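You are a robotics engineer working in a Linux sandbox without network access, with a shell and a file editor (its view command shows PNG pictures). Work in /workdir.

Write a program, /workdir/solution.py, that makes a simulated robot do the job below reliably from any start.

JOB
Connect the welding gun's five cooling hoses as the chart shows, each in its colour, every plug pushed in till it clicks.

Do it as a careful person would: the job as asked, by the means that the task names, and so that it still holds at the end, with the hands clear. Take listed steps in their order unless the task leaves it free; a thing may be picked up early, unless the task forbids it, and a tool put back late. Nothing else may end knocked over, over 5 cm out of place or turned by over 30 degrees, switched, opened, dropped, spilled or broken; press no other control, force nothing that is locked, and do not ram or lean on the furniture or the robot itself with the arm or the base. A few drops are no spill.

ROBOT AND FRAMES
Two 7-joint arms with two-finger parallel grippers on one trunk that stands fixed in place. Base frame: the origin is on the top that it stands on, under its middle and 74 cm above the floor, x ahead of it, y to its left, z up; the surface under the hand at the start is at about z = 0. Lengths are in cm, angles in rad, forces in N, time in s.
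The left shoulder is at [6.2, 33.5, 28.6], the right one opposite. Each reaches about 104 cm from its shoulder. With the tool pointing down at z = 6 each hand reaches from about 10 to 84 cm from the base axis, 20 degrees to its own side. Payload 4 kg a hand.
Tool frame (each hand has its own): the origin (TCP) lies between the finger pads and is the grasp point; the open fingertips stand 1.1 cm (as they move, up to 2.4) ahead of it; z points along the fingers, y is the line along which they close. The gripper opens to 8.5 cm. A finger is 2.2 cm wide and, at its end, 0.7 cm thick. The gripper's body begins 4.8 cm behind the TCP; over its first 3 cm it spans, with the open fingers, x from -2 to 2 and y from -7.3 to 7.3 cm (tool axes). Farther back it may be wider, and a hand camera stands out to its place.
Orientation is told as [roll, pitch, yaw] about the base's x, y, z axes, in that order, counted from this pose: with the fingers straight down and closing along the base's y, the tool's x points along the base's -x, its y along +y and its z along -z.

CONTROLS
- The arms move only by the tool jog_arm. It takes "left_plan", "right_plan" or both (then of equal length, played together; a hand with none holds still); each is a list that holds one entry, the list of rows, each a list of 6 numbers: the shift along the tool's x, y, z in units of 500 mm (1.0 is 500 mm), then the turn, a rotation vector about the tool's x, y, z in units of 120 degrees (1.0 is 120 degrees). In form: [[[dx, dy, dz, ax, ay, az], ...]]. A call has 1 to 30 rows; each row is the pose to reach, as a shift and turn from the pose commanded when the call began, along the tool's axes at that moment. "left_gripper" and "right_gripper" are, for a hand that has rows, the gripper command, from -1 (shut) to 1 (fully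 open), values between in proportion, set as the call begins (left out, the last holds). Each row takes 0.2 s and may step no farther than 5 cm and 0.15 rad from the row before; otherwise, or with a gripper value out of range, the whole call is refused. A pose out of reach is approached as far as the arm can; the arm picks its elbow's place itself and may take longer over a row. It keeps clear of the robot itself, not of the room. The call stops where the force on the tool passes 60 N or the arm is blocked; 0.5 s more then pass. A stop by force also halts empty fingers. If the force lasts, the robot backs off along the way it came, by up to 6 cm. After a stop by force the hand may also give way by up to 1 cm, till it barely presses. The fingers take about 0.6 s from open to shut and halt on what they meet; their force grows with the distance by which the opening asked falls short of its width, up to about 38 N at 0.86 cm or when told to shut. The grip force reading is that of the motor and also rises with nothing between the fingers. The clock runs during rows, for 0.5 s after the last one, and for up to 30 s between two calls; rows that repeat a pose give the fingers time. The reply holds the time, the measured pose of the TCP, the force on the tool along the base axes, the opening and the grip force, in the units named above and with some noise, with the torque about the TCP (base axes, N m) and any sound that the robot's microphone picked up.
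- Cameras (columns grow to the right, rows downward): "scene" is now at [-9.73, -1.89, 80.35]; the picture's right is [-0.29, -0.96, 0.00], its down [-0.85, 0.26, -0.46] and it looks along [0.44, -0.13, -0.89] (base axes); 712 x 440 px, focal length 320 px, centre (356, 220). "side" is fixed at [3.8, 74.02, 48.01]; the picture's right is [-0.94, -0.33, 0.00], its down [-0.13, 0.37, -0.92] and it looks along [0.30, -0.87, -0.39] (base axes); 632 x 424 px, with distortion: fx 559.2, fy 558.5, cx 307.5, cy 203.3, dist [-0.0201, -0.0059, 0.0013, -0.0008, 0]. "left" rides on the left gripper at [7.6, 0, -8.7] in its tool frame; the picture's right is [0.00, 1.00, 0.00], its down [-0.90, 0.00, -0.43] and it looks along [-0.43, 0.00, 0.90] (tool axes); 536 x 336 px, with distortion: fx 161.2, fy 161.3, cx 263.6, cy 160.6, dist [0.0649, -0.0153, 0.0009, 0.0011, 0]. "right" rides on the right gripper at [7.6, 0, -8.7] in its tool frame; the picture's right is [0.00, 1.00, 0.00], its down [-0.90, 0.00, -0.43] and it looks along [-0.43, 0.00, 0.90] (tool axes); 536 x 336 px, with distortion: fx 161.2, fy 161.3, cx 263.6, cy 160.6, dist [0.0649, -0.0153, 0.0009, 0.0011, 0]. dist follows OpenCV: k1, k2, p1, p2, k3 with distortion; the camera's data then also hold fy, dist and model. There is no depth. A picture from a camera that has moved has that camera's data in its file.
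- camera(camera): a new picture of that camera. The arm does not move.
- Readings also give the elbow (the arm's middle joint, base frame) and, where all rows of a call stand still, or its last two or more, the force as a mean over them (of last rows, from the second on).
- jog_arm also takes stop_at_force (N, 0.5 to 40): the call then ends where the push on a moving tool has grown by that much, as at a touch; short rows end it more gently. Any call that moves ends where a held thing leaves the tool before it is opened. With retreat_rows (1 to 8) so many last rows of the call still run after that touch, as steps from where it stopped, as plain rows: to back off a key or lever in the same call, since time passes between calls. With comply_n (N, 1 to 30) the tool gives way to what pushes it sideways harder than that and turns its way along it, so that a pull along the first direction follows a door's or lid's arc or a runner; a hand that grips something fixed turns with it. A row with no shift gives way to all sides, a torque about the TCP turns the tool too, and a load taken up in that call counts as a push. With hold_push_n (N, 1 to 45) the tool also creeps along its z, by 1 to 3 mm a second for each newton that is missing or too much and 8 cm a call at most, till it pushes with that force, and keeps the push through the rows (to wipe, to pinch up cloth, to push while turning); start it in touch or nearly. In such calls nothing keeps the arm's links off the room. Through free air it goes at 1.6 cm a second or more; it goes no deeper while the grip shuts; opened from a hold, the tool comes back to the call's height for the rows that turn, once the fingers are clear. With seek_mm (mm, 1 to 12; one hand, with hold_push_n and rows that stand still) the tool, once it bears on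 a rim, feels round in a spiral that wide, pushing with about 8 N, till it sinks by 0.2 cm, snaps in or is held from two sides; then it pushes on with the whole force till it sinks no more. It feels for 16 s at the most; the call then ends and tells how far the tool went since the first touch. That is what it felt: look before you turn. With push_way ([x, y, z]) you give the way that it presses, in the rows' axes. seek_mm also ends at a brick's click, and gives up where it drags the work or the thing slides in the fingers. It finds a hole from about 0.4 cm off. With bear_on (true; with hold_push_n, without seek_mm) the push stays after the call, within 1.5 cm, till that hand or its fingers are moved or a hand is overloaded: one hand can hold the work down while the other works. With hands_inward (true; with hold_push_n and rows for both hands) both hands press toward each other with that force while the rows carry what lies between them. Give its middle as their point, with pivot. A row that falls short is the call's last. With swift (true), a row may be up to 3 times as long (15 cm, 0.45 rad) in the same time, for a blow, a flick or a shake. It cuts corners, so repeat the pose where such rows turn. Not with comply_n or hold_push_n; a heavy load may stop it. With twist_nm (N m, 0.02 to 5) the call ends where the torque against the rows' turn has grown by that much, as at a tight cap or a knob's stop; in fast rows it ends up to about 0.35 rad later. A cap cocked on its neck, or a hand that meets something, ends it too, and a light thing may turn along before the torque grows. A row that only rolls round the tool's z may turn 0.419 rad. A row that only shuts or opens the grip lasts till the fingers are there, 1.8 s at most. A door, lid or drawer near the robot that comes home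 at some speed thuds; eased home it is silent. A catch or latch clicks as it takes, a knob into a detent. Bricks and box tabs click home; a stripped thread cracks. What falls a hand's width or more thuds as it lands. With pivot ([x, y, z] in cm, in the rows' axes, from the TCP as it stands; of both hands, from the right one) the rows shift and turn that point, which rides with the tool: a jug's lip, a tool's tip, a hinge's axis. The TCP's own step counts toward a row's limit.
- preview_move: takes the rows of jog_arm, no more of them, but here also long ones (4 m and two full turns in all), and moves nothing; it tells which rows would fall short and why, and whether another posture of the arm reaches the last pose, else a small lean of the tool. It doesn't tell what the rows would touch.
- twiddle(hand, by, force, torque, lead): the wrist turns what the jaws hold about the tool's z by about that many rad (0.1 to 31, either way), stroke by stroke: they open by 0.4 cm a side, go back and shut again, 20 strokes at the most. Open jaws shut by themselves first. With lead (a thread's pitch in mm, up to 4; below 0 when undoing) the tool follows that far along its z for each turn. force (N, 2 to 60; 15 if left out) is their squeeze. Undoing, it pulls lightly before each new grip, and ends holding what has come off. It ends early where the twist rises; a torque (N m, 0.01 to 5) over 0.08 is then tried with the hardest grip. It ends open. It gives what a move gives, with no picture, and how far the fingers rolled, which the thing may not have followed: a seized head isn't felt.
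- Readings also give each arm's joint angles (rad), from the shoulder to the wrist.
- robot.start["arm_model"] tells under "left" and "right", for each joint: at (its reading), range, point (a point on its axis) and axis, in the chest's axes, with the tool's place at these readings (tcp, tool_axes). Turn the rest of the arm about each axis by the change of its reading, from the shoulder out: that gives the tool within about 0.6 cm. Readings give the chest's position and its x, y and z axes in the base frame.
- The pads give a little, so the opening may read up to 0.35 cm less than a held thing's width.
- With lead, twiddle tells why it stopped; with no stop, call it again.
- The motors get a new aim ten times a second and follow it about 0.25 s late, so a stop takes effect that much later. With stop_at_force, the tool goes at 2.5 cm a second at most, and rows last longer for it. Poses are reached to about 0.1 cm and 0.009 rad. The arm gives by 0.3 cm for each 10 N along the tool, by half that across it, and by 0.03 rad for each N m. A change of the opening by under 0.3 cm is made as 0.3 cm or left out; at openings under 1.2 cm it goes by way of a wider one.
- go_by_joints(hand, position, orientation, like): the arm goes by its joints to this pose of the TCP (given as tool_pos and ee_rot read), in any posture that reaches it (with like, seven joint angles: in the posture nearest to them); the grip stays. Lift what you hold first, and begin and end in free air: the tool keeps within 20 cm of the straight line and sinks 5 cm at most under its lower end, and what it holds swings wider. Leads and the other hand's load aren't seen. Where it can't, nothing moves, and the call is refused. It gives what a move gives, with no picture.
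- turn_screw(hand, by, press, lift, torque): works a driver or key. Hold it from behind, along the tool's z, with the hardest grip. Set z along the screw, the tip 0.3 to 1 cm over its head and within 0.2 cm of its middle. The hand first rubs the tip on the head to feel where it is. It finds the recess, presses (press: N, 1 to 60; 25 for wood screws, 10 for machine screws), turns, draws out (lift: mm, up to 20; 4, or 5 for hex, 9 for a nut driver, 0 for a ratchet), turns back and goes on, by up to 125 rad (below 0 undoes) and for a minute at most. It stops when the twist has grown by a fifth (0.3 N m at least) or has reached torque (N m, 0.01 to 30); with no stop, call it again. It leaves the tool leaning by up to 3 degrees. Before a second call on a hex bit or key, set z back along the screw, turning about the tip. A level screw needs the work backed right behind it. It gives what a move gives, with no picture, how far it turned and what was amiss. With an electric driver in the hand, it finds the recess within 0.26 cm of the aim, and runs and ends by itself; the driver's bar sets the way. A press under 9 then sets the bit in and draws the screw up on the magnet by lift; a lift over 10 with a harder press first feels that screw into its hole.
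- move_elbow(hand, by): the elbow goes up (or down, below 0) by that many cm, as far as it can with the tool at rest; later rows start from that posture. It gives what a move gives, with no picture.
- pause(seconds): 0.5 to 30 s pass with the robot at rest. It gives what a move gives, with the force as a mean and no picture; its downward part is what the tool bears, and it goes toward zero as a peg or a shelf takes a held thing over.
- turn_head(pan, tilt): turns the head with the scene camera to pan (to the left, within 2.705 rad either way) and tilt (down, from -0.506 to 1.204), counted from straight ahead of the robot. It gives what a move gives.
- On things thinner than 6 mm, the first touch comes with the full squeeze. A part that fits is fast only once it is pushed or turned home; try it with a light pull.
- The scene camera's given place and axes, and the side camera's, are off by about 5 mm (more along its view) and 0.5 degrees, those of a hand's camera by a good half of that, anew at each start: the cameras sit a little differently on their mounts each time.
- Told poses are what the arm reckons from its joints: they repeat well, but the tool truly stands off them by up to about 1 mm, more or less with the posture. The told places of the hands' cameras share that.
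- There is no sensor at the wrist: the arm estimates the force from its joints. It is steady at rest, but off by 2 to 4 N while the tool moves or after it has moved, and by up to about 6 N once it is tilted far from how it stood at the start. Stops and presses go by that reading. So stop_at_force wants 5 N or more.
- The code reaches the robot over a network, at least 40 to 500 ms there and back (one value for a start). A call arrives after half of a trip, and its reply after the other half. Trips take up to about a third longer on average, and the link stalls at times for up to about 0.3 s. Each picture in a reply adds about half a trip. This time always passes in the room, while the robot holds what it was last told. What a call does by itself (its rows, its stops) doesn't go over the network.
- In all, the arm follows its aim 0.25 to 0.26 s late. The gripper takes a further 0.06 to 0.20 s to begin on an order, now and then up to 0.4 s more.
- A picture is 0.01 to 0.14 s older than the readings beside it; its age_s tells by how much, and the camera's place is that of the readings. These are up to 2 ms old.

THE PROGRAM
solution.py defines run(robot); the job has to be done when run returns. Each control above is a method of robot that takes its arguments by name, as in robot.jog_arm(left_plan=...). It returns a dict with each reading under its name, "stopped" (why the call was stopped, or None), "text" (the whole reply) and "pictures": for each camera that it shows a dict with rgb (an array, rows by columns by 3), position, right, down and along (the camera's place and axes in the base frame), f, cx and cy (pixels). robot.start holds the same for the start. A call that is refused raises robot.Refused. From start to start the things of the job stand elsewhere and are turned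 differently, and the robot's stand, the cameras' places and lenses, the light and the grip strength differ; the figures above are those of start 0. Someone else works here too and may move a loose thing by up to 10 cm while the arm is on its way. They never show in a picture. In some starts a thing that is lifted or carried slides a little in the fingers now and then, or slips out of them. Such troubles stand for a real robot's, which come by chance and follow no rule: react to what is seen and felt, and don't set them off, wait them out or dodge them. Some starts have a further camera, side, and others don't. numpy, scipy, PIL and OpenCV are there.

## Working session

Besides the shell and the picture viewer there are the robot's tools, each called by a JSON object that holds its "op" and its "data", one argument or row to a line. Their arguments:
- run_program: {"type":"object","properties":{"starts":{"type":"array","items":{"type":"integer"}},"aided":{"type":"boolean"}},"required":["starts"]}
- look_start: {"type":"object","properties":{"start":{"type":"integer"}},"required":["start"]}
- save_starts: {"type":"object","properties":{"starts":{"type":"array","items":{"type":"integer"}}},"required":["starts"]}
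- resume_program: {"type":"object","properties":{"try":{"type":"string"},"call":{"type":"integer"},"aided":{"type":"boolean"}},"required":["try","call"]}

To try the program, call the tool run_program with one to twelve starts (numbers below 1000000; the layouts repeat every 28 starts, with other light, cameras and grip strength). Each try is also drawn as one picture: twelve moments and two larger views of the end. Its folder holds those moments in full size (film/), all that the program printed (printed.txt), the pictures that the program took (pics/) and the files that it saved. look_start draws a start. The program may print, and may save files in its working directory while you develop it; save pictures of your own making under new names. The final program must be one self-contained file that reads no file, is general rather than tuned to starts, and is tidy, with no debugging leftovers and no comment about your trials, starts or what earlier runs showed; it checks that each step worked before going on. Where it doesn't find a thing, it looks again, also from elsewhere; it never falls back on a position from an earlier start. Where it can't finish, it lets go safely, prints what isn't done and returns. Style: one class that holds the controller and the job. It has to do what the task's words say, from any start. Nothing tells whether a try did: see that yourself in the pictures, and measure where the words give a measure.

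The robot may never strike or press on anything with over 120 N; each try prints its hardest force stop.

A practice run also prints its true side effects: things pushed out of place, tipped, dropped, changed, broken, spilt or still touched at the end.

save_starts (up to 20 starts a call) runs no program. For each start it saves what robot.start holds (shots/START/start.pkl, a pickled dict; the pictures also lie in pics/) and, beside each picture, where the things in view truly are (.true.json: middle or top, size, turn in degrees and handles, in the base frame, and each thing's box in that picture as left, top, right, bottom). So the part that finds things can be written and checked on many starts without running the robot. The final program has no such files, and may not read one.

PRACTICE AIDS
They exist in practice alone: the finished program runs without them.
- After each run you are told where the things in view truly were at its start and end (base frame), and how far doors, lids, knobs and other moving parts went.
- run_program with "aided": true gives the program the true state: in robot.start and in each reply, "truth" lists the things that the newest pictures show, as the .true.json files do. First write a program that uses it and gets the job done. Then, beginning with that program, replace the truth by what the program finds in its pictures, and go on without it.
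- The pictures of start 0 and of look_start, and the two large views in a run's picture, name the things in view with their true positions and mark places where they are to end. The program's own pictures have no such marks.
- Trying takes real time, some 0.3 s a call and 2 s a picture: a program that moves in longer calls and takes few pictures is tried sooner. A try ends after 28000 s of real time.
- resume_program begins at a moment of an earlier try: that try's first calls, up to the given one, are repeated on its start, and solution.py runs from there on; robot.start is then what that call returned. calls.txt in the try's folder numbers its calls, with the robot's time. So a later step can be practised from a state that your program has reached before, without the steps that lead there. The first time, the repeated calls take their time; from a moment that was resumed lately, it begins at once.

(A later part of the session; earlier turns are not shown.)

```bash
cd /workdir; cat src/50_plan.py
```

```text
    # ---------------------------------------------------------------- planning

    def hand_balls(self, stances):
        """The hand at these stances as balls: their centres and their radii."""
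        half = READY_GAP / 2
        side = [(x, half + 0.45, z, 0.45) for x in (-0.7, 0.7) for z in (2.0, 1.2, 0.2, -0.9)]
        side += [(0, half + 1.5, -2.6, 1.5), (0, 1.5, -6.5, 2.0), (6.0, 3.5, -16.0, 2.0)]
        side += [(x, y, z, 1.1) for x in (-0.8, 0.8) for y, z in ((half / 2 + 4.0, -4.6), (half / 4 + 5.5, -7.0))]
        middle = [(0, 0, -12.5, 4.1), (0, 0, -18, 4.7), (0, 0, -25, 4.7), (0, 0, -WRIST, 5.0),
                  (8, 0, -10, 2.3), (-4.7, 0, -10.2, 2.0)]
        balls = np.array(side + [(x, -y, z, r) for x, y, z, r in side] + middle)
        tcp, axes = self.pose_of(np.atleast_2d(stances))
        return tcp[:, None] + np.einsum("sij,bj->sbi", axes, balls[:, :3]), balls[:, 3]

    @staticmethod
    def box_distance(points, *boxes):
        """The distance of points from the nearest of some boxes, below zero inside."""
        distance = np.inf
        for low, high, *_ in boxes:
            outside = np.maximum(np.subtract(low, points), points - high)
            inside = np.minimum(outside.max(-1), 0)
            distance = np.minimum(distance, np.linalg.norm(np.maximum(outside, 0), axis=-1) + inside)
        return distance

    def gun_distance(self, points):
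        return self.box_distance(self.to_gun(points), *GUN_BLOCKS, *GUN_FITTINGS)

    def room_distance(self, points):
        bench = self.box_distance(self.to_gun(points), *GUN_BLOCKS, *GUN_FITTINGS, *BENCH)
        return np.minimum(bench, self.box_distance(points, *STAND))

    def clearance(self, stances, balls=np.zeros((0, 4))):
        """How far the hand at each stance stays from the room and from some balls."""
        centres, radii = self.hand_balls(stances)
        apart = cdist(centres.reshape(-1, 3), balls[:, :3]) - balls[:, 3]
        apart = apart.min(1, initial=np.inf).reshape(centres.shape[:2])
        return (np.minimum(self.room_distance(centres), apart) - radii).min(1)

    def pinches(self, hand, at, axis, lean, roll, deepest=0.6, floor=0.1):
        """The stances that pinch round things at these places, as deep as the floor lets them."""
        pitch, facing = np.arcsin(axis[..., 2]), self.heading(at - self.shoulder[hand])
        yaw = self.heading(axis) + np.arcsin(np.clip(np.tan(pitch) * np.tan(roll), -1, 1))
        turns = np.broadcast_arrays(facing + self.wrap(yaw - facing), lean + pitch, roll)
        stances = np.stack([*np.broadcast_arrays(*np.moveaxis(at, -1, 0), turns[0])[:3], *turns], -1).reshape(-1, 6)
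        lean, roll = stances[:, 4], stances[:, 5]
        corner = 1.1 * np.abs(np.sin(lean)) + (READY_GAP / 2 + 0.4) * np.abs(np.sin(roll))
        depth = (np.maximum(stances[:, 2], HOSE_RADIUS) - floor - corner) / (np.cos(lean) * np.cos(roll))
        return self.backed(stances, -np.minimum(depth, deepest))

    def stance_cost(self, hand, stances):
        """How awkward it is to come down to each stance; infinite without the reach or the room for it."""
        raised = self.backed(stances, HOVER)
        reach = np.minimum(self.reach_margin(hand, stances), self.reach_margin(hand, raised))
        room = np.minimum(self.clearance(stances), self.clearance(raised))
        cost = 0.4 * np.maximum(5 - reach, 0) + 2 * np.maximum(1.2 - room, 0) + 8 * np.abs(stances[:, 5])
        cost += 0.06 * np.maximum(-SIDE[hand] * stances[:, 1], 0)
        cost += 12 * (cdist(stances[:, :2], self.bad_spots) < 1.3).sum(1)
        return np.where((reach > 0.5) & (room > 0.3), cost, np.inf)

    def foreign(self, *plugs):
        """All hoses and plugs as balls, except for these plugs and their halves of a hose."""
        return np.vstack([self.untraced] + [self.outline(other) for other in self.plugs
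                                            if all(other is not plug for plug in plugs)])

    def clutter_cost(self, stances, balls, gap=READY_GAP):
        """How badly the open fingers would meet these balls on their way down to each stance."""
        tcp, axes = self.pose_of(stances)
        balls = balls[cdist(balls[:, :3], stances[:, :3]).min(1) < 13]
        local = (balls[:, :3] - tcp[:, None]) @ axes
        tips, knuckles = ((self.box_distance(local, ((-x, -y, -30), (x, y, z))) - balls[:, 3]).min(1, initial=np.inf)
                          for x, y, z in ((1.1, gap / 2 + 0.72, FINGERTIP), (1.9, gap / 2 + 3.8, -2)))
        return 4 * np.maximum(0.4 - tips, 0) + 40 * np.clip(-0.05 - tips, 0, 0.6) + np.clip(0.5 - knuckles, 0, 2)

    def grip_of(self, stance, plug):
        """How a plug sits in a hand at this stance: its middle in the tool frame and the hand's lean on it."""
        tcp, axes = self.pose_of(stance)
        middle, axis = (plug.at - tcp) @ axes, plug.axis @ axes
        return SimpleNamespace(middle=middle * [1, 0, 1], lean=np.arctan2(axis[2], axis[0]))

    def port_stance(self, name, grip, roll, short):
        """The stance that holds a plug on the axis of a port, that much short of its seat."""
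        stance = np.array([0, 0, 0, self.gun[2], grip.lean, roll])
        tcp, axes = self.pose_of(stance)
        stance[:3] = self.at_port(name, short) - tcp - axes @ grip.middle
        return stance

    def port_roll(self, hand, name, grip):
        """The best roll of the hand at a port and its cost, which is infinite if none will do."""
        rolls = np.linspace(-0.5, 0.5, 11)
        stances = np.array([self.port_stance(name, grip, roll, short) for short in (0, 4) for roll in rolls])
        stubs = [(*self.at_port(other, short), SLEEVE_RADIUS)
                 for other in self.seated if other != name for short in range(-1, 4)]
        room = self.clearance(stances, np.reshape(stubs, (-1, 4))).reshape(2, -1).min(0)
        reach = self.reach_margin(hand, stances).reshape(2, -1).min(0)
        cost = 4 * np.abs(rolls) + 0.4 * np.maximum(5 - reach, 0) + 3 * np.maximum(0.7 - room, 0)
        cost += 0.06 * max(-SIDE[hand] * stances[0, 1], 0) + 3 * self.bad_ports.count((hand, name))
        cost[(room < 0.1) | (reach < 0.5)] = np.inf
        return rolls[cost.argmin()], cost.min()

    def plan_connection(self, plug, name, hands=HANDS):
        """The cheapest way to take a plug by its sleeve and bring it to a port."""
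        plans, balls = [], self.foreign(plug)
        rolls = np.linspace(-0.24, 0.24, 7) if plug.at[2] < 2 else np.linspace(-0.5, 0.5, 11)
        for hand, lean, behind in itertools.product(hands, LEANS, (0.3, 0.05, 0.7)):
            stances = self.pinches(hand, plug.at - behind * plug.axis, plug.axis, lean, rolls)
            cost = self.stance_cost(hand, stances) + self.clutter_cost(stances, balls)
            cost += 4 * abs(lean - 0.25) + 4 * abs(behind - 0.3) + 40 * (plug.at[2] < 2) * rolls ** 2
            cost += 15 * np.maximum(stances[:, 2] - plug.at[2] + 0.1, 0)
            stance, total = stances[cost.argmin()], cost.min()
            if total < np.inf:
                total += self.port_roll(hand, name, self.grip_of(stance, plug))[1]
            plans.append(SimpleNamespace(hand=hand, stance=stance, plug=plug, port=name, cost=total, spot=None,
                                         gap=READY_GAP, width=2 * SLEEVE_RADIUS))
        return min(plans, key=lambda plan: plan.cost)

    @staticmethod
    def free_end(plug):
        """Points of a hose that may be laid elsewhere, from nipple and sleeve back to its middle or its port."""
        held = plug.mate.course[-2::-1] if plug.mate and plug.mate.port else np.zeros((0, 3))
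        return np.vstack([plug.at + (NIPPLE_TIP - 0.3) * plug.axis, plug.at, plug.course, held])

    def layings(self, plug):
        """Shapes into which the free end of a hose can be bent: its points and the turn at each."""
        points = self.free_end(plug)[::-1]
        steps = np.diff(points, axis=0)
        lengths = np.linalg.norm(steps[:, :2], axis=1)
        share = np.minimum(np.cumsum(lengths) / (lengths.sum() - 5), 1)
        bend, wave = np.reshape(np.meshgrid(np.linspace(-2.4, 2.4, 33), np.linspace(-1, 1, 9)), (2, -1, 1))
        turns = bend * share * (2 - share) + wave * np.sin(np.pi * share)
        laid = points[0] + np.cumsum(lengths[:, None] * self.direction(self.heading(steps) + turns, 0), axis=1)
        laid[..., 2] = SLEEVE_RADIUS
        return laid[:, ::-1], turns[:, ::-1]

    def plan_spot(self, hand, stance, plug, name):
        """Where a hand that took an end of a hose at this stance should lay it down, and at what cost."""
        points = self.free_end(plug)[:-1]
        held = cdist(points, [stance[:3]]).argmin()
        laid, turns = self.layings(plug)
        at, axis = laid[:, 1], self.direction(self.heading(plug.axis) + turns[:, 0], 0)
        lean = stance[4] - (held < 3) * np.arcsin(plug.axis[2]) * np.cos(stance[3] - self.heading(plug.axis))
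        spots = np.zeros((len(at), 6)) + [0, 0, 0, stance[3], lean, 0]
        offset = Rotation.from_rotvec(np.outer(turns[:, held], [0, 0, 1])).apply(stance[:3] - points[held])
        spots[:, :3], spots[:, 3] = laid[:, held] + offset, stance[3] + turns[:, held]
        spots[:, 2] = max(stance[2] - plug.at[2] + SLEEVE_RADIUS + 0.1, 0.3 + 1.1 * abs(np.sin(lean)))
        takes = []
        for taker, slant in itertools.product(HANDS, LEANS):
            grip = SimpleNamespace(middle=np.array([0.3, 0, 2.0]), lean=slant)
            takes.append(self.stance_cost(taker, self.pinches(taker, at, axis, slant, 0))
                         + self.port_roll(taker, name, grip)[1] + 4 * abs(slant - 0.25))
        cost = self.stance_cost(hand, spots) + np.minimum(np.min(takes, axis=0), 20)
        balls = self.foreign(plug)
        for places, room, weight in ((at, 4.5, 1), (at, 2.8, 4), (laid[:, 0], 1.5, 2), (spots, 2.0, 1)):
            apart = (cdist(places[:, :2], balls[:, :2]) - balls[:, 3]).min(1, initial=np.inf)
            cost += weight * np.maximum(room - apart, 0)
        moved = np.linalg.norm(at - plug.at, axis=1)
        bends = self.wrap(np.diff(self.heading(laid[:, :-2] - laid[:, 2:]), axis=1))
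        cost += 0.12 * moved + 3 * np.maximum(4 - moved, 0) + 8 * (bends ** 2).sum(1)
        cost += 0.05 * np.linalg.norm(at - self.at_port(name, 17), axis=1)
        cost += 3 * np.maximum(1.5 - self.room_distance(laid), 0).max(1) + np.maximum(7 - at[:, 0], 0)
        cost += 4 * (cdist(spots[:, :2], self.used_spots) < 3).sum(1)
        return spots[cost.argmin()], cost.min()

    def strain(self, plug, at, axis):
        """By how much a plug at such a pose would be too far from the port that holds its other end."""
        span = at + (FERRULE_END - 3) * axis - self.at_port(plug.mate.port, 3 - FERRULE_END)
        return np.linalg.norm(span, axis=-1) - (HOSE_LENGTH[plug.colour] - 9)

    def plan_shift(self, plug, name):
        """The cheapest way to pinch an awkward plug, or the hose behind it, and lay it in a better place."""
        points = self.free_end(plug)
        hose = points[3:3 if plug.port else -3]
        body = plug.at + np.outer([NIPPLE_TIP - 0.3, 0, -SLEEVE_HALF], plug.axis)
        at = np.vstack([np.maximum(body, [-np.inf, -np.inf, SLEEVE_RADIUS]), hose])
        axis = np.vstack([[plug.axis] * 3, (points[2:-2] - points[4:])[:len(hose)]])
        leans, facing = np.linspace(-0.6, 0.6, 7)[:, None, None], np.array([1, -1])[:, None, None]
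        number = np.arange(2 * len(leans) * len(at)) % len(at)
        nipple, sleeve = number == 0, (number == 1) | (number == 2)
        plans, balls = [], self.foreign(plug, plug.mate)
        for hand, (gap, floor, extra) in itertools.product(HANDS, PINCHES):
            stances = self.pinches(hand, at, facing * self.unit(axis * [1, 1, 0]), leans, 0, 1.2, floor)
            cost = self.stance_cost(hand, stances) + self.clutter_cost(stances, balls, gap) + extra
            cost += 0.45 * number + 1.5 * ~sleeve + np.where(nipple, 10, 3) * np.abs(stances[:, 4])
            cost[nipple & (np.abs(stances[:, 4]) > 0.45)] = np.inf
            cost[np.where(sleeve, gap < READY_GAP, at[number, 2] < floor + 0.2)] = np.inf
            best = cost.argmin()
            plans.append(SimpleNamespace(hand=hand, stance=stances[best], plug=plug, port=name, gap=gap, cost=cost[best],
                                         width=2 * (SLEEVE_RADIUS if sleeve[best] else HOSE_RADIUS)))
        for plan in plans:
            plan.spot, cost = self.plan_spot(plan.hand, plan.stance, plug, name)
            plan.cost += 0.4 * cost
        return min(plans, key=lambda plan: plan.cost)

    def wishes(self):
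        """For one unfinished hose after another: its ends with the ports that they belong in."""
        for colour, *names in sorted(CHART, key=lambda row: not self.seated.keys() & row[1:]):
            there = [self.seated[name] for name in names if name in self.seated]
            twin = [row[2] for row in CHART if row[0] == colour and not self.seated.keys() & row[1:]]
            loose = [plug for plug in self.plugs if plug.colour == colour and not plug.port]
            for plug in there:
                if plug.port not in self.clicked:
                    yield [(plug, plug.port)]
            if len(there) == 2 and twin and all(plug.mate and not plug.mate.port for plug in there):
                yield [(there[1], twin[0])]
            elif len(there) == 1 and there[0].mate:
                yield [(there[0].mate, names[there[0].port == names[0]])]
            elif not there:
                hoses = [(plug, plug.mate) for plug in loose
                         if plug.mate and not plug.mate.port and plug.at[1] > plug.mate.at[1]]
                for hose in sorted(hoses, key=lambda hose: -hose[0].course[:, 0].mean() - hose[1].course[:, 0].mean()):
                    yield list(zip(hose, names))
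                for plug in loose:
                    if not plug.mate:
                        yield [(plug, names[int(plug.axis[1] < 0)])]

    def shove_cost(self, plug, name):
        """How much worse it is to plug this end in first: it shoves the other end over the bench."""
        if not plug.mate or plug.mate.port:
            return 0
        slack = HOSE_LENGTH[plug.colour] - np.linalg.norm(plug.mate.at - self.at_port(name, 0))
        return 0.25 * max(slack, 0) - 2 * (name in INNER_PORTS)

    def next_plan(self):
        """What to do for the first hose that needs it; a hose that has given much trouble waits."""
        for wishes in sorted(self.wishes(), key=lambda wishes: sum(self.tries.count(name) for _, name in wishes) // 5):
            plans = [self.plan_connection(plug, name) for plug, name in wishes]
            best = min(plans, key=lambda plan: plan.cost + self.shove_cost(plan.plug, plan.port))
            if best.cost > 10:
                shift = min((self.plan_shift(plug, name) for plug, name in wishes), key=lambda plan: plan.cost)
                best = shift if shift.cost + 4 < best.cost else best
            if best.cost < np.inf:
                return best
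        return None

    def watching(self, hand, at, slope, busy):
        """The best stance for the other hand to look down at a held plug from the side, or None."""
        other = OTHER[hand]
        side = SIDE[other]
        ahead, away, rise, yaw, lean, roll = np.reshape(np.meshgrid(
            (-5, 0, 5), (14, 17, 20, 24), (9, 12, 15, 18), (0, 0.7), (-0.3, 0, 0.3, 0.6), (0.1, 0.35, 0.6)), (6, -1))
        offset = np.column_stack([ahead, side * away, rise])
        stances = self.looking_from(at + offset, np.column_stack([self.gun[2] - side * yaw, lean, -side * roll]))
        centres, radii = self.hand_balls(busy)
        room = self.clearance(stances, np.column_stack([np.vstack(centres), np.tile(radii, len(busy))]))
        reach = self.reach_margin(other, stances)
        cost = 0.25 * np.linalg.norm(offset, axis=1) + 0.15 * np.abs(ahead) + 2 * np.abs(lean - 0.2) + 2 * yaw
        cost += 8 * np.abs(np.arctan2(rise, away) - side * self.stance(hand)[5] - slope)
        cost += 0.4 * np.maximum(4 - reach, 0) + np.maximum(4 - room, 0) + np.maximum(11.5 - stances[:, 2], 0)
        seen = self.sight(stances, at + np.array([[-3, 0, 0], [3, 0, 0]]))[1].all(1)
        cost[~seen | (room < 2) | (reach < 0.5)] = np.inf
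        return stances[cost.argmin()] if cost.min() < np.inf else None
```

```bash
cd /workdir; cat src/60_act.py; cat dev1.py
```

```text
    # ----------------------------------------------------------------- actions

    def approach(self, plan, goal):
        """Brings the open fingers over what they are to take."""
        over = self.backed(plan.stance, HOVER)
        self.make_room(plan.hand, [plan.stance, over, goal])
        if not self.travel(plan.hand, over, plan.gap):
            raise Trouble(f"the {plan.hand} hand did not get over the plug")

    def aim_again(self, plan):
        """Looks at the plug from close by and plans the grip anew."""
        if plan.plug.port:
            return plan
        view = self.look(plan.hand)
        plug = self.fit_plug([view], plan.plug, step=0.15, firm=(0.3, 0.3, 12, 0.3, 30))
        if plug.score < min(0.6, plan.plug.score - 0.2) or np.linalg.norm(plug.at - plan.plug.at) > 0.8:
            raise Trouble("the plug is not where it was seen")
        plan.plug.at, plan.plug.axis = plug.at, plug.axis
        again = self.plan_connection(plan.plug, plan.port, [plan.hand])
        if again.cost > plan.cost + 6:
            raise Trouble("there is no room for the fingers")
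        return again

    def grasp(self, plan):
        """Comes down, shuts the fingers and lifts a little."""
        hand, plug = plan.hand, plan.plug
        self.move(hand, [self.backed(plan.stance, distance) for distance in (HOVER - 1, 2.0)], step=2.0)
        self.glide(hand, [plan.stance], step=0.7, stop_at_force=8)
        stance = self.stance(hand)
        if np.linalg.norm(stance[:3] - plan.stance[:3]) > 0.35:
            raise Trouble("something is in the way of the fingers")
        self.set_gap(hand, 0)
        self.check_hold(hand, plan.width)
        self.held = SimpleNamespace(hand=hand, stance=stance, plug=plug, port=plan.port)
        self.clicked.discard(plug.port)
        if plug.port:
            self.move(hand, [stance - np.r_[2.5 * plug.axis, 0, 0, 0]], step=0.4)
        self.move(hand, [self.stance(hand) + [0, 0, 2.5, 0, 0, 0]], step=1.3)
        self.check_hold(hand, plan.width)

    def check_hold(self, hand, width):
        if not -0.3 < self.gap(hand) - width < 0.15:
            raise Trouble("the fingers do not hold what they should")

    def release(self, hand):
        """Opens the fingers and draws them back."""
        self.held = None
        if self.gap(hand) < READY_GAP - 0.2:
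            self.set_gap(hand, READY_GAP)
        back = self.backed(self.stance(hand), 5.0)
        if back[2] < TRAVEL_HEIGHT + 4:
            self.glide(hand, self.eased(hand, [back, np.r_[back[:2], max(back[2], TRAVEL_HEIGHT), back[3:]]]), 3.0)

    def carry(self, goal):
        """Takes the held plug to a stance, over the loose hoses and round the front of the loops."""
        hand, plug = self.held.hand, self.held.plug
        here = self.stance(hand)
        (start, first, _), (end, last, _) = self.to_gun(np.array([here[:3], goal[:3]]))
        crossing = any(min(first, last) < PORTS[name][0] < max(first, last) for name in self.seated if name != plug.port)
        front = -19.0 if crossing else -8.0
        way = []
        for depth, side, share in ((min(start, -8.0), first, 0.1), (min(start, front), first, 0.3),
                                   (min(end, front), last, 1.0)):
            turns = here[3:] + share * (goal[3:] - here[3:])
            at = self.from_gun([depth, side, max(CARRY_HEIGHT, goal[2])])
            if plug.mate and plug.mate.port:
                excess = max(self.strain(plug, at, self.direction(turns[0], 0)), 0)
                at -= 1.1 * excess * self.unit((at - self.at_port(plug.mate.port, 5)) * [1, 1, 0])
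            way.append(np.r_[at, turns])
        self.move(hand, self.eased(hand, way + [goal]), step=3.0)

    def put_down(self, spot):
        """Lifts what is held till the plug is off the bench, and lays it down."""
        hand = self.held.hand
        here = self.stance(hand)
        lift = min(3 + 0.45 * np.linalg.norm(self.held.stance[:3] - self.held.plug.at), 9)
        way = [np.r_[here[:2], max(here[2], self.held.stance[2] + lift), here[3:]]]
        way += [spot + [0, 0, height, 0, 0, 0] for height in (lift, 2.0)]
        self.move(hand, self.eased(hand, way), step=2.0)
        self.glide(hand, [spot], step=0.7, stop_at_force=8)
        self.used_spots = np.vstack([self.used_spots, spot[:2]])
        self.release(hand)

    def measure_grip(self, name, grip):
        """How the plug sits in the fingers now, as the other hand's camera sees it."""
        hand, colour = self.held.hand, self.held.plug.colour
        tcp, axes = self.pose(hand)
        busy = [self.stance(hand), self.port_stance(name, grip, self.stance(hand)[5], 0)]
        views = []
        for slope in (0.75, 0.5):
            stance = self.watching(hand, tcp + axes @ grip.middle, slope, busy)
            if stance is not None and self.glide(OTHER[hand], self.eased(OTHER[hand], [stance])):
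                views.append(self.look(OTHER[hand]))
        self.check_hold(hand, 2 * SLEEVE_RADIUS)
        if not views:
            return grip
        forward, down, lean = np.reshape(np.meshgrid(*np.linspace(-1, 1, 9) * [[1.0], [0.7], [0.55]]), (3, -1))
        at = tcp + (grip.middle + np.column_stack([forward, 0 * down, down])) @ axes.T
        axis = self.direction(0, grip.lean + lean) @ axes.T
        best = (self.plug_score(views, colour, at, axis) - 0.1 * (forward ** 2 + down ** 2 + lean ** 2)).argmax()
        plug = self.fit_plug(views, self.plug(colour, at[best], axis[best]), 0.12, (0.3, 60, 0.3, 200, 1), axes)
        return self.grip_of(self.stance(hand), plug) if plug.score > 0.4 else grip

    def nudge(self, hand, shift, turn=np.zeros(3)):
        """A slow small move from the pose last commanded, given in the base frame.  Tells what was heard."""
        count = int(np.linalg.norm(shift) / 0.3) + 1
        row = (np.array([shift, turn]) @ self.pose(hand)[1]).ravel()
        return self.jog(hand, np.outer(np.arange(1, count + 1) / count, row)).get("heard") or ""

    def push(self, name, grip):
        """Pushes the plug into the port.  Tells whether it went in; if not, it is drawn back."""
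        hand = self.held.hand
        inward = self.direction(self.gun[2], 0)
        rest, straight = self.force(hand), self.pose(hand)[1]
        gone, turned, load = np.zeros((3, 3))
        heard = ""
        for step, stuck in ((1.5, 1.45), (1.0, 1.05), *[(0.4, 1.0)] * 6):
            shift = step * inward + 0.03 * (load - (load @ inward) * inward)
            turn = Rotation.from_matrix(straight @ self.pose(hand)[1].T).as_rotvec()
            heard += self.nudge(hand, shift, turn)
            gone, turned, load = gone + shift, turned + turn, self.force(hand) - rest
            tcp, axes = self.pose(hand)
            short = (self.at_port(name, 0) - tcp - axes @ grip.middle) @ inward
            if "snap" in heard or short > stuck or load @ inward < -32 or self.now["stopped"]:
                break
        if "snap" not in heard and short > 0.8:
            self.nudge(hand, -gone, -turned)
            return False
        for _ in range(2):
            heard += self.nudge(hand, 0.035 * (self.force(hand) - rest), -turned / 2)
        if "snap" in heard and "pop" not in heard:
            self.clicked.add(name)
        return True

    def insert(self, name, grip, probes):
        """Feels for the way into a port.  Tells whether the plug is in."""
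        hand = self.held.hand
        roll, cost = self.port_roll(hand, name, grip)
        if cost == np.inf or grip.middle[2] > FINGERTIP + 0.3:
            raise Trouble("the plug has slid too far in the fingers")
        self.move(hand, [self.port_stance(name, grip, roll, 3.8)], step=2.0)
        for side, up, lean in probes:
            tip = grip.middle + NIPPLE_TIP * self.direction(0, grip.lean)
            guess = SimpleNamespace(middle=tip - NIPPLE_TIP * self.direction(0, grip.lean + lean), lean=grip.lean + lean)
            aim = self.port_stance(name, guess, roll, 2.2) + [0, side, up, 0, 0, 0]
            for _ in range(2):
                self.move(hand, [aim], step=0.8)
            self.check_hold(hand, 2 * SLEEVE_RADIUS)
            if self.push(name, guess):
                return True
        self.move(hand, [self.port_stance(name, grip, roll, 3.8)], step=0.8)
        return False

    def connect(self, plan):
        hand, name = plan.hand, plan.port
        self.approach(plan, self.port_stance(name, self.grip_of(plan.stance, plan.plug), 0, 4))
        plan = self.aim_again(plan)
        self.grasp(plan)
        grip = self.grip_of(self.held.stance, plan.plug)
        stage = self.port_stance(name, grip, self.port_roll(hand, name, grip)[0], 8)
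        stage[2] = CARRY_HEIGHT
        self.carry(stage)
        for probes in (PROBES[:5], PROBES):
            grip = self.measure_grip(name, grip)
            if self.insert(name, grip, probes):
                self.release(hand)
                return
            self.move(hand, self.eased(hand, [stage]), step=2.0)
        self.bad_ports.append((hand, name))
        raise Trouble("the plug did not enter")

    def shift(self, plan):
        self.approach(plan, plan.spot)
        self.grasp(plan)
        self.put_down(plan.spot)

    def let_go(self, hand):
        """After a trouble: lays down what the hand still holds, and opens it."""
        try:
            if self.held and self.gap(hand) > 0.4:
                spot = self.plan_spot(hand, self.held.stance, self.held.plug, self.held.port)[0]
                self.make_room(hand, [self.stance(hand), spot])
                if np.linalg.norm(self.stance(hand)[:3] - spot[:3]) > 8:
                    self.carry(spot + [0, 0, CARRY_HEIGHT, 0, 0, 0])
                self.put_down(spot)
        except Trouble as trouble:
            print(trouble)
        self.release(hand)

    def attempt(self, plan):
        self.tries.append(plan.port)
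        try:
            self.connect(plan) if plan.spot is None else self.shift(plan)
        except Trouble as trouble:
            print(f"Port {plan.port}: {trouble}.")
            if not self.held:
                self.bad_spots = np.vstack([self.bad_spots, plan.stance[:2]])
            self.let_go(plan.hand)

    def missing(self):
        """The connections that the last survey does not show as made."""
        return [f"{left}-{right}" for _, left, right in CHART
                if not {left, right} <= self.clicked or self.seated[left].mate is not self.seated[right]]

    def work(self):
        """Looks and acts, round after round, till all is connected or nothing more can be done."""
        self.find_gun()
        self.measure_gun()
        self.survey(again=False)
        idle = 0
        while self.missing() and idle < 4 and len(self.tries) < ROUNDS:
            plan = self.next_plan()
            idle = 0 if plan else idle + 1
            if plan:
                self.attempt(plan)
            self.survey(again=not plan)

    def run(self):
        try:
            self.work()
        except (Trouble, self.robot.Refused) as trouble:
            print(f"Stopped: {trouble}.")
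            if self.held:
                self.let_go(self.held.hand)
        for hand in sorted(HANDS, key=lambda hand: -SIDE[hand] * self.stance(hand)[1]):
            self.park(hand, 32)
        missing = self.missing()
        print("Not done: " + ", ".join(missing) if missing else "All five hoses are connected and have clicked.")

import pickle, time
np.set_printoptions(precision=2,suppress=True,linewidth=200)
def L(*a): print(*a,file=LOG)
def things(v): return (v.truth['things'] if isinstance(v.truth,dict) else v.truth) if getattr(v,'truth',None) else []
def true_plugs(views):
    H={}
    for v in views:
        for t in things(v): H[(t['name'],tuple(np.round(t['centre'],0)))]=t
    T=list(H.values()); plugs=[]
    for t in T:
        if 'hose plug' in t['name']:
            col=t['name'].split()[0]; c=np.array(t['centre'])
            if any(np.linalg.norm(p.centre-c)<0.5 for p in plugs): continue
            ks=[(abs(np.linalg.norm(np.array(k)-c)-2.4),i,np.array(k)) for i,h in enumerate(T) if h['name']==col+' cooling hose' for k in h['corners']]
            if not ks: continue
            best=min(ks,key=lambda x:x[0]); a=c-best[2]; a/=np.linalg.norm(a)
            plugs.append(SimpleNamespace(colour=col,centre=c,at=c-0.4*a,axis=a,hose=best[1]))
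    return plugs
class Dev(HoseJob):
    npic=0; nsurvey=0; tag=''
    def jog(self, h, rows, gap=None, **o):
        r=super().jog(h,rows,gap,**o)
        extra=[l[:160] for l in r['text'].split('\n') if not l.startswith(('left_','right_','chest','head','time_s','left joints','right joints'))]
        L(f"  {r['time_s']:.1f} {h[0]} n={len(rows)} st",np.round(self.stance(h),2).tolist(),'F',r[h+'_wrist_force'],'gap',r[h+'_finger_gap'],'q',np.round(r[h+'_joint angles'],1).tolist(),o or '',*extra)
        if np.linalg.norm(r[OTHER[h]+'_wrist_force'])>9 and not self.held: L('OTHER FORCE',r[OTHER[h]+'_wrist_force'])
        return r
    def glide(self,h,way,*a,**o):
        ok=super().glide(h,way,*a,**o)
        if not ok: L('GLIDE FAILED',h,np.round(way[-1],2).tolist(),self.now['stopped'])
        return ok
    def unwind(self,hand):
        L('UNWIND',hand); super().unwind(hand); L(self.now['text'][:600])
    def look(self,camera):
        orig=self.robot.camera; box={}
        def cam(camera):
            box['r']=orig(camera=camera); return box['r']
        real=self.robot
        self.robot=SimpleNamespace(camera=cam)
        try: v=super().look(camera)
        finally: self.robot=real
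        v.truth=box['r'].get('truth'); v.time=self.now['time_s']; v.n=self.npic; self.npic+=1
        d={k:x for k,x in vars(v).items() if k not in('rgb','free')}; d['gun']=self.gun; d['tag']=self.tag; d['clicked']=set(self.clicked)
        d['now']={k:x for k,x in self.now.items() if k.startswith(('left_','right_'))}; d['grey']=dict(self.grey)
        if camera in HANDS: d['gap']=self.gap(camera)
        d['rgb']=cv2.imencode('.png',v.rgb.astype(np.uint8))[1]
        pickle.dump(d,open(f'view{v.n:03d}.pkl','wb')); self.lastview=v
        return v
    def survey(self,again):
        self.tag=f'survey{self.nsurvey}'; self.nsurvey+=1
        super().survey(again); T=true_plugs(self.views); out=[]
        for p in self.plugs:
            p.true=min((t for t in T if t.colour==p.colour),key=lambda t:np.linalg.norm(t.at-p.at),default=None)
        for p in self.plugs:
            e=np.linalg.norm(p.true.at-p.at) if p.true else 0
            flag=('!%.1f'%e if e>0.45 else '')+('' if p.mate else '!lone')+('!pair' if p.mate and p.true and p.true.hose!=p.mate.true.hose else '')
            out.append((p.port+('' if p.port in self.clicked else '(%.2f)'%p.short) if p.port else '%s%.2f%s'%(p.colour[0],p.score,self.to_gun(p.at).round(1).tolist()))+flag)
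        out+=['!MISS %s%s'%(t.colour[0],self.to_gun(t.at).round(1).tolist()) for t in T if not any(p.true is t for p in self.plugs)]
        L(f"== {self.tag} t={self.now['time_s']:.0f} view{self.views[0].n}",*out); LOG.flush()
    def attempt(self,plan):
        self.tag=('connect' if plan.spot is None else 'shift')+plan.port
        L('PLAN',self.tag,plan.hand,self.to_gun(plan.stance[:3]),plan.stance[3:],'cost %.1f'%plan.cost,plan.gap,plan.width,'' if plan.spot is None else ('spot',self.to_gun(plan.spot[:3]),plan.spot[3:]))
        super().attempt(plan)
    def let_go(self,hand):
        import sys; L('TROUBLE',sys.exc_info()[1]); self.look(hand); super().let_go(hand)
    def aim_again(self,plan):
        at=plan.plug.at; a=super().aim_again(plan); T=true_plugs([self.lastview])
        t=min(T,key=lambda t:np.linalg.norm(t.at-at),default=None)
        L('aim view',self.lastview.n,'moved',a.plug.at-at,'err',a.plug.at-t.at if t else '','cost %.1f'%a.cost); return a
    def measure_grip(self,name,grip):
        hand=self.held.hand; v=self.look(hand); g=super().measure_grip(name,grip); T=true_plugs([v,self.lastview])
        t=min(T,key=lambda t:np.linalg.norm(t.at-v.tcp),default=None); tg=self.grip_of(self.stance(hand),t) if t else g
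        L('grip view',v.n,'prior',grip.middle[::2],'%.3f'%grip.lean,'seen',g.middle[::2],'%.3f'%g.lean,'true',tg.middle[::2],'%.3f'%tg.lean,'tip y %.2f'%((t.at+3*t.axis-v.tcp)@v.tool[:,1] if t else 0),'SAME' if g is grip else ''); return g
    def push(self,name,grip):
        ok=super().push(name,grip); L('push',name,ok,name in self.clicked); return ok
ROUNDS=22
LOG=open('log.txt','w')
def run(robot):
    try: Dev(robot).run()
    finally: LOG.flush()
```

```bash
cd /workdir; cat src/20_camera.py src/30_gun.py
```

```text
    # ----------------------------------------------------------------- cameras

    def look(self, camera):
        """A new picture, with its camera's place corrected as far as that is known."""
        picture = self.robot.camera(camera=camera)["pictures"][camera]
        view = SimpleNamespace(
            camera=camera, rgb=np.asarray(picture["rgb"], np.float32),
            told_origin=np.array(picture["position"], float),
            told_axes=np.array([picture[key] for key in ("right", "down", "along")], float).T,
            focal=np.array([picture["f"], picture.get("fy", picture["f"])]),
            centre=np.array([picture["cx"], picture["cy"]]),
            dist=np.array(picture.get("dist", np.zeros(5)), float))
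        view.free = np.ones(view.rgb.shape[:2], np.float32)
        self.place(view, np.zeros(6))
        if camera in HANDS:
            view.tcp, view.tool = self.pose(camera)
            self.hide_fingers(view, self.gap(camera) / 2)
            self.place(view, self.mount[camera])
            self.hide_hand(view, OTHER[camera])
        return view

    @staticmethod
    def place(view, error):
        view.axes = view.told_axes @ Rotation.from_rotvec(error[:3]).as_matrix()
        view.origin = view.told_origin + view.told_axes @ error[3:]

    def hide_fingers(self, view, half_gap):
        side = np.array([(1.2, half_gap + 1.3, 3.1), (1.7, half_gap + 1.7, -0.2),
                         (1.7, half_gap + 3.6, -1.3), (1.9, 7.6, -5.8)])
        outline = np.vstack([side[::-1] * [1, -1, 1], side])
        corners = self.project(view, view.tcp + outline @ view.tool.T)
        cv2.fillPoly(view.free, [np.vstack([corners, [[9000, 9000], [-9000, 9000]]]).astype(np.int32)], 0)

    def hide_hand(self, view, hand):
        """Leaves out what the other hand covers in a picture."""
        tcp, axes = self.pose(hand)
        half = self.gap(hand) / 2
        parts = [((-5, -5, -36), (5, 5, -8.5)), ((-6.5, -5.5, -18), (10.5, 5.5, -8))]
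        for side in (1, -1):
            parts += [((-1.25, side * half, -1.5), (1.25, side * (half + 0.85), FINGERTIP + 0.15)),
                      ((-1.5, 0, -3.5), (1.5, side * (half + 3.0), -1.6)),
                      ((-2.2, 0, -8.5), (2.2, side * 7.3, -3.5))]
        for low, high in parts:
            self.blank(view, view.free, tcp + self.corners(low, high) @ axes.T)

    @staticmethod
    def corners(low, high):
        return np.array(list(itertools.product(*zip(low, high))), float)

    def blank(self, view, image, corners):
        """Zeroes the outline of a convex thing."""
        corners = corners[(corners - view.origin) @ view.axes[:, 2] > 1]
        if len(corners) > 2:
            pixels = np.int32(np.clip(self.project(view, corners), -2000, 2000) * 8)
            cv2.fillConvexPoly(image, cv2.convexHull(pixels), 0, shift=3)

    @staticmethod
    def project(view, points):
        """Pixels of points; what the lens cannot see falls far outside the picture."""
        local = (points - view.origin) @ view.axes
        depth = np.maximum(local[..., 2], 1e-3)
        x, y = np.clip(local[..., 0] / depth, -50, 50), np.clip(local[..., 1] / depth, -50, 50)
        k1, k2, p1, p2, k3 = view.dist
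        square = np.minimum(x * x + y * y, 4.5)
        scale = 1 + square * (k1 + square * (k2 + square * k3))
        bent = np.stack([x * scale + 2 * p1 * x * y + p2 * (square + 2 * x * x),
                         y * scale + 2 * p2 * x * y + p1 * (square + 2 * y * y)], -1)
        return bent * view.focal + view.centre

    @staticmethod
    def sample(image, pixels):
        """The values of an image at any array of pixels, zero outside it."""
        flat = pixels.reshape(-1, 2).astype(np.float32)
        count = len(flat)
        padded = np.zeros((count // 1024 + 1, 1024, 2), np.float32)
        padded.reshape(-1, 2)[:count] = flat
        values = cv2.remap(image, padded, None, cv2.INTER_LINEAR)
        return values.reshape(-1, *image.shape[2:])[:count].reshape(pixels.shape[:-1] + image.shape[2:])

    def chroma(self, view):
        """Log ratios of red and of blue to green, with the grey table as zero."""
        light = np.log(view.rgb + 6)
        ratios = light[..., [0, 2]] - light[..., [1]]
        if view.camera not in self.grey:
            table = np.stack(np.meshgrid(np.arange(8.0, 40), np.arange(-55.0, 15), 0.0), -1).reshape(-1, 3)
            pixels = self.project(view, table)
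            seen = self.sample(view.free, pixels) > 0.99
            if seen.sum() < 300:
                return ratios
            self.grey[view.camera] = np.median(self.sample(ratios, pixels[seen]), axis=0)
        return ratios - self.grey[view.camera]

    @staticmethod
    def likeness(ratios, hue, full):
        """From 0 to 1: how much each pixel has this hue; that share of its strength counts in full."""
        along, across = ratios @ np.float32(hue), ratios @ np.float32([-hue[1], hue[0]])
        strength = np.clip(along / np.float32(full * np.dot(hue, hue)), 0, 1)
        return strength * np.exp(-(np.arctan2(across, along) / 0.4) ** 4)

    def hues_at(self, view, points):
        """How red, blue and yellow the points look, and whether they are in sight at all."""
        if not hasattr(view, "hues"):
            ratios = cv2.GaussianBlur(self.chroma(view), (0, 0), 0.5)
            layers = [self.likeness(ratios, hue, 0.9) * view.free for hue in HUES.values()]
            self.blank(view, layers[COLOURS.index("yellow")], self.from_gun(self.corners(*GUN_BLOCKS[0][:2])))
            view.hues = np.dstack(layers + [view.free])
        return self.sample(view.hues, self.project(view, points))
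    # --------------------------------------------------------------------- gun

    def from_gun(self, points, gun=None):
        """Points of the gun's frame in the base frame; gun is its x, y and yaw."""
        x, y, yaw = np.moveaxis(self.gun if gun is None else gun, -1, 0)
        u, v, z = np.moveaxis(np.asarray(points, float), -1, 0)
        cos, sin = np.cos(yaw), np.sin(yaw)
        return np.stack(np.broadcast_arrays(x + cos * u - sin * v, y + sin * u + cos * v, z), -1)

    def to_gun(self, points):
        return (points - [*self.gun[:2], 0]) @ Rotation.from_rotvec([0, 0, self.gun[2]]).as_matrix()

    def at_port(self, name, short):
        """Where the middle of a plug is on the axis of a port, that much short of its seat."""
        return self.from_gun(np.stack(np.broadcast_arrays(-SLEEVE_HALF - short, *PORTS[name]), -1))

    def match_blocks(self, views, near, span):
        """The pose at which the gun's brass, green and copper blocks fit the pictures, and how well."""
        maps = []
        for view in views:
            ratios = cv2.GaussianBlur(self.chroma(view), (0, 0), 0.7)
            for low, high, colour in GUN_BLOCKS:
                like = self.likeness(ratios, colour, 0.6) * view.free
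                edges = ((low[0] + 0.3, high[2]), (high[0] - 0.3, high[2]), (low[0], low[2] + 0.4))
                points = [(u, v, z) for v in np.linspace(low[1] + 0.3, high[1] - 0.3, 6) for u, z in edges]
                maps.append((view, like, np.array(points)))
        best = np.array(near, float)
        for reach, step in ((span, (1.5, 1.5, 0.05)), ((2, 2, 0.06), (0.25, 0.25, 0.01))):
            steps = [np.arange(-a, a + b / 2, b) for a, b in zip(reach, step)]
            poses = best + np.stack(np.meshgrid(*steps), -1).reshape(-1, 1, 3)
            score = np.mean([self.sample(like, self.project(view, self.from_gun(points, poses))).mean(1)
                             for view, like, points in maps], axis=0)
            best = poses[score.argmax(), 0]
        return best, score.max()

    def find_gun(self):
        for head in (None, (-0.25, 0.95), (0.35, 0.95), (-0.8, 0.95)):
            if head:
                for hand in HANDS:
                    self.park(hand, 55)
                self.now = self.robot.turn_head(pan=head[0], tilt=head[1])
            gun, score = self.match_blocks([self.look("scene")], (50, 10, 0), (24, 42, 0.3))
            if score > 0.5:
                self.gun = gun
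                return
        raise Trouble("the welding gun was not found")

    def find_labels(self, view, slack):
        """Pixels of the white port labels that lie within slack of where they are expected."""
        cell = 0.07
        v, z = np.meshgrid(np.arange(8, -52, -cell), np.arange(18, -1, -cell))
        pixels = self.project(view, self.from_gun(np.stack([np.full_like(v, LABEL_FROM_PORT[0]), v, z], -1)))
        white = self.sample(np.ascontiguousarray(view.rgb[..., 2]), pixels)
        seen = cv2.erode(self.sample(view.free, pixels), np.ones((37, 41))) > 0.99
        across, up = np.abs(np.meshgrid(np.arange(-19, 20) * cell, np.arange(-17, 18) * cell))
        plate = cv2.GaussianBlur(np.float32((across < 1.04) & (up < 0.9)), (0, 0), 2)
        round_letter = np.float32((across > 0.58) | (up > 0.74))
        match = cv2.matchTemplate(white, plate, cv2.TM_CCOEFF_NORMED, mask=round_letter)
        match = np.pad(np.nan_to_num(match, nan=0, posinf=0, neginf=0), ((17, 17), (19, 19))) * seen
        cells = {name: np.int32([(18 - height - LABEL_FROM_PORT[2]) / cell, (8 - side) / cell])
                 for name, (side, height) in PORTS.items()}

        def window(image, middle, half):
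            return image[middle[0] - half:middle[0] + half + 1, middle[1] - half:middle[1] + half + 1]

        half = int(slack / cell)
        loose = cv2.GaussianBlur(cv2.dilate(np.clip(match, 0, 1) ** 4, np.ones((7, 7))), (0, 0), 3)
        total = sum(window(loose, middle, half) for middle in cells.values())
        shift = np.array(np.unravel_index(total.argmax(), total.shape)) - half
        found = {}
        for name, middle in cells.items():
            near = window(match, middle + shift, 8)
            peak = middle + shift - 8 + np.unravel_index(near.argmax(), near.shape)
            top = window(match, peak, 1)
            if top.min() > 0.7 and top[1, 1] == top.max():
                lines = (top[1], top[:, 1])
                fine = [(a - c) / (2 * (a - 2 * b + c) - 1e-9) for a, b, c in lines]
                found[name] = self.sample(pixels.astype(np.float32), peak[::-1] + np.array(fine))
        return found

    def fit_gun(self, views):
        """Finds the gun's pose and how each camera sits on its hand, from the labels."""
        def misfit(state):
            parts = [state[3:] / np.tile([0.006] * 3 + [0.3] * 3, 2), (state[:3] - self.gun) / [5, 5, 0.2]]
            for view in views:
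                self.place(view, state[3:].reshape(2, 6)[HANDS.index(view.camera)])
                for name, pixel in view.labels.items():
                    label = self.from_gun(np.add([0.0, *PORTS[name]], LABEL_FROM_PORT), state[:3])
                    parts.append((self.project(view, label) - pixel) / 0.3)
            return np.concatenate(parts)

        for slack in (2.0, 0.5):
            for view in views:
                view.labels = self.find_labels(view, slack)
            fit = least_squares(misfit, np.r_[self.gun, self.mount["left"], self.mount["right"]], loss="soft_l1")
            errors = np.abs(misfit(fit.x)[15:])
            self.gun, self.mount = fit.x[:3], dict(zip(HANDS, fit.x[3:].reshape(2, 6)))
        counts = [sum(len(view.labels) for view in views if view.camera == hand) for hand in HANDS]
        return min(counts) >= 8 and np.median(errors) < 1.5

    def measure_gun(self):
        """Shows the labels to both hand cameras from several sides."""
        views = []
        for back in (16, 21, 12):
            for hand in HANDS:
                side, height, yaw, lean = np.transpose(OUTLOOKS[hand])
                cameras = self.from_gun(np.column_stack([0 * side - min(back, self.gun[0] - 20), side, height]))
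                turns = np.column_stack([self.gun[2] + yaw, lean, 0 * lean])
                views += self.look_from(hand, self.looking_from(cameras, turns))
            self.gun = self.match_blocks(views, self.gun, (4.5, 3, 0.05))[0]
            if self.fit_gun(views):
                return
        raise Trouble("the gun's ports could not be measured")

    def look_from(self, hand, stances):
        """Pictures by a hand's camera from these stances, taken in the order of the shortest way."""
        self.make_room(hand, stances)
        ways = [np.vstack([self.stance(hand), *order]) for order in itertools.permutations(stances)]
        way = min(ways, key=lambda way: np.abs(np.diff(way, axis=0) * [1, 1, 1, 30, 30, 30]).max(1).sum())
        views = []
        for stance in way[1:]:
            if not self.travel(hand, stance):
                self.unwind(hand)
                self.travel(hand, stance)
            views.append(self.look(hand))
        return views
```

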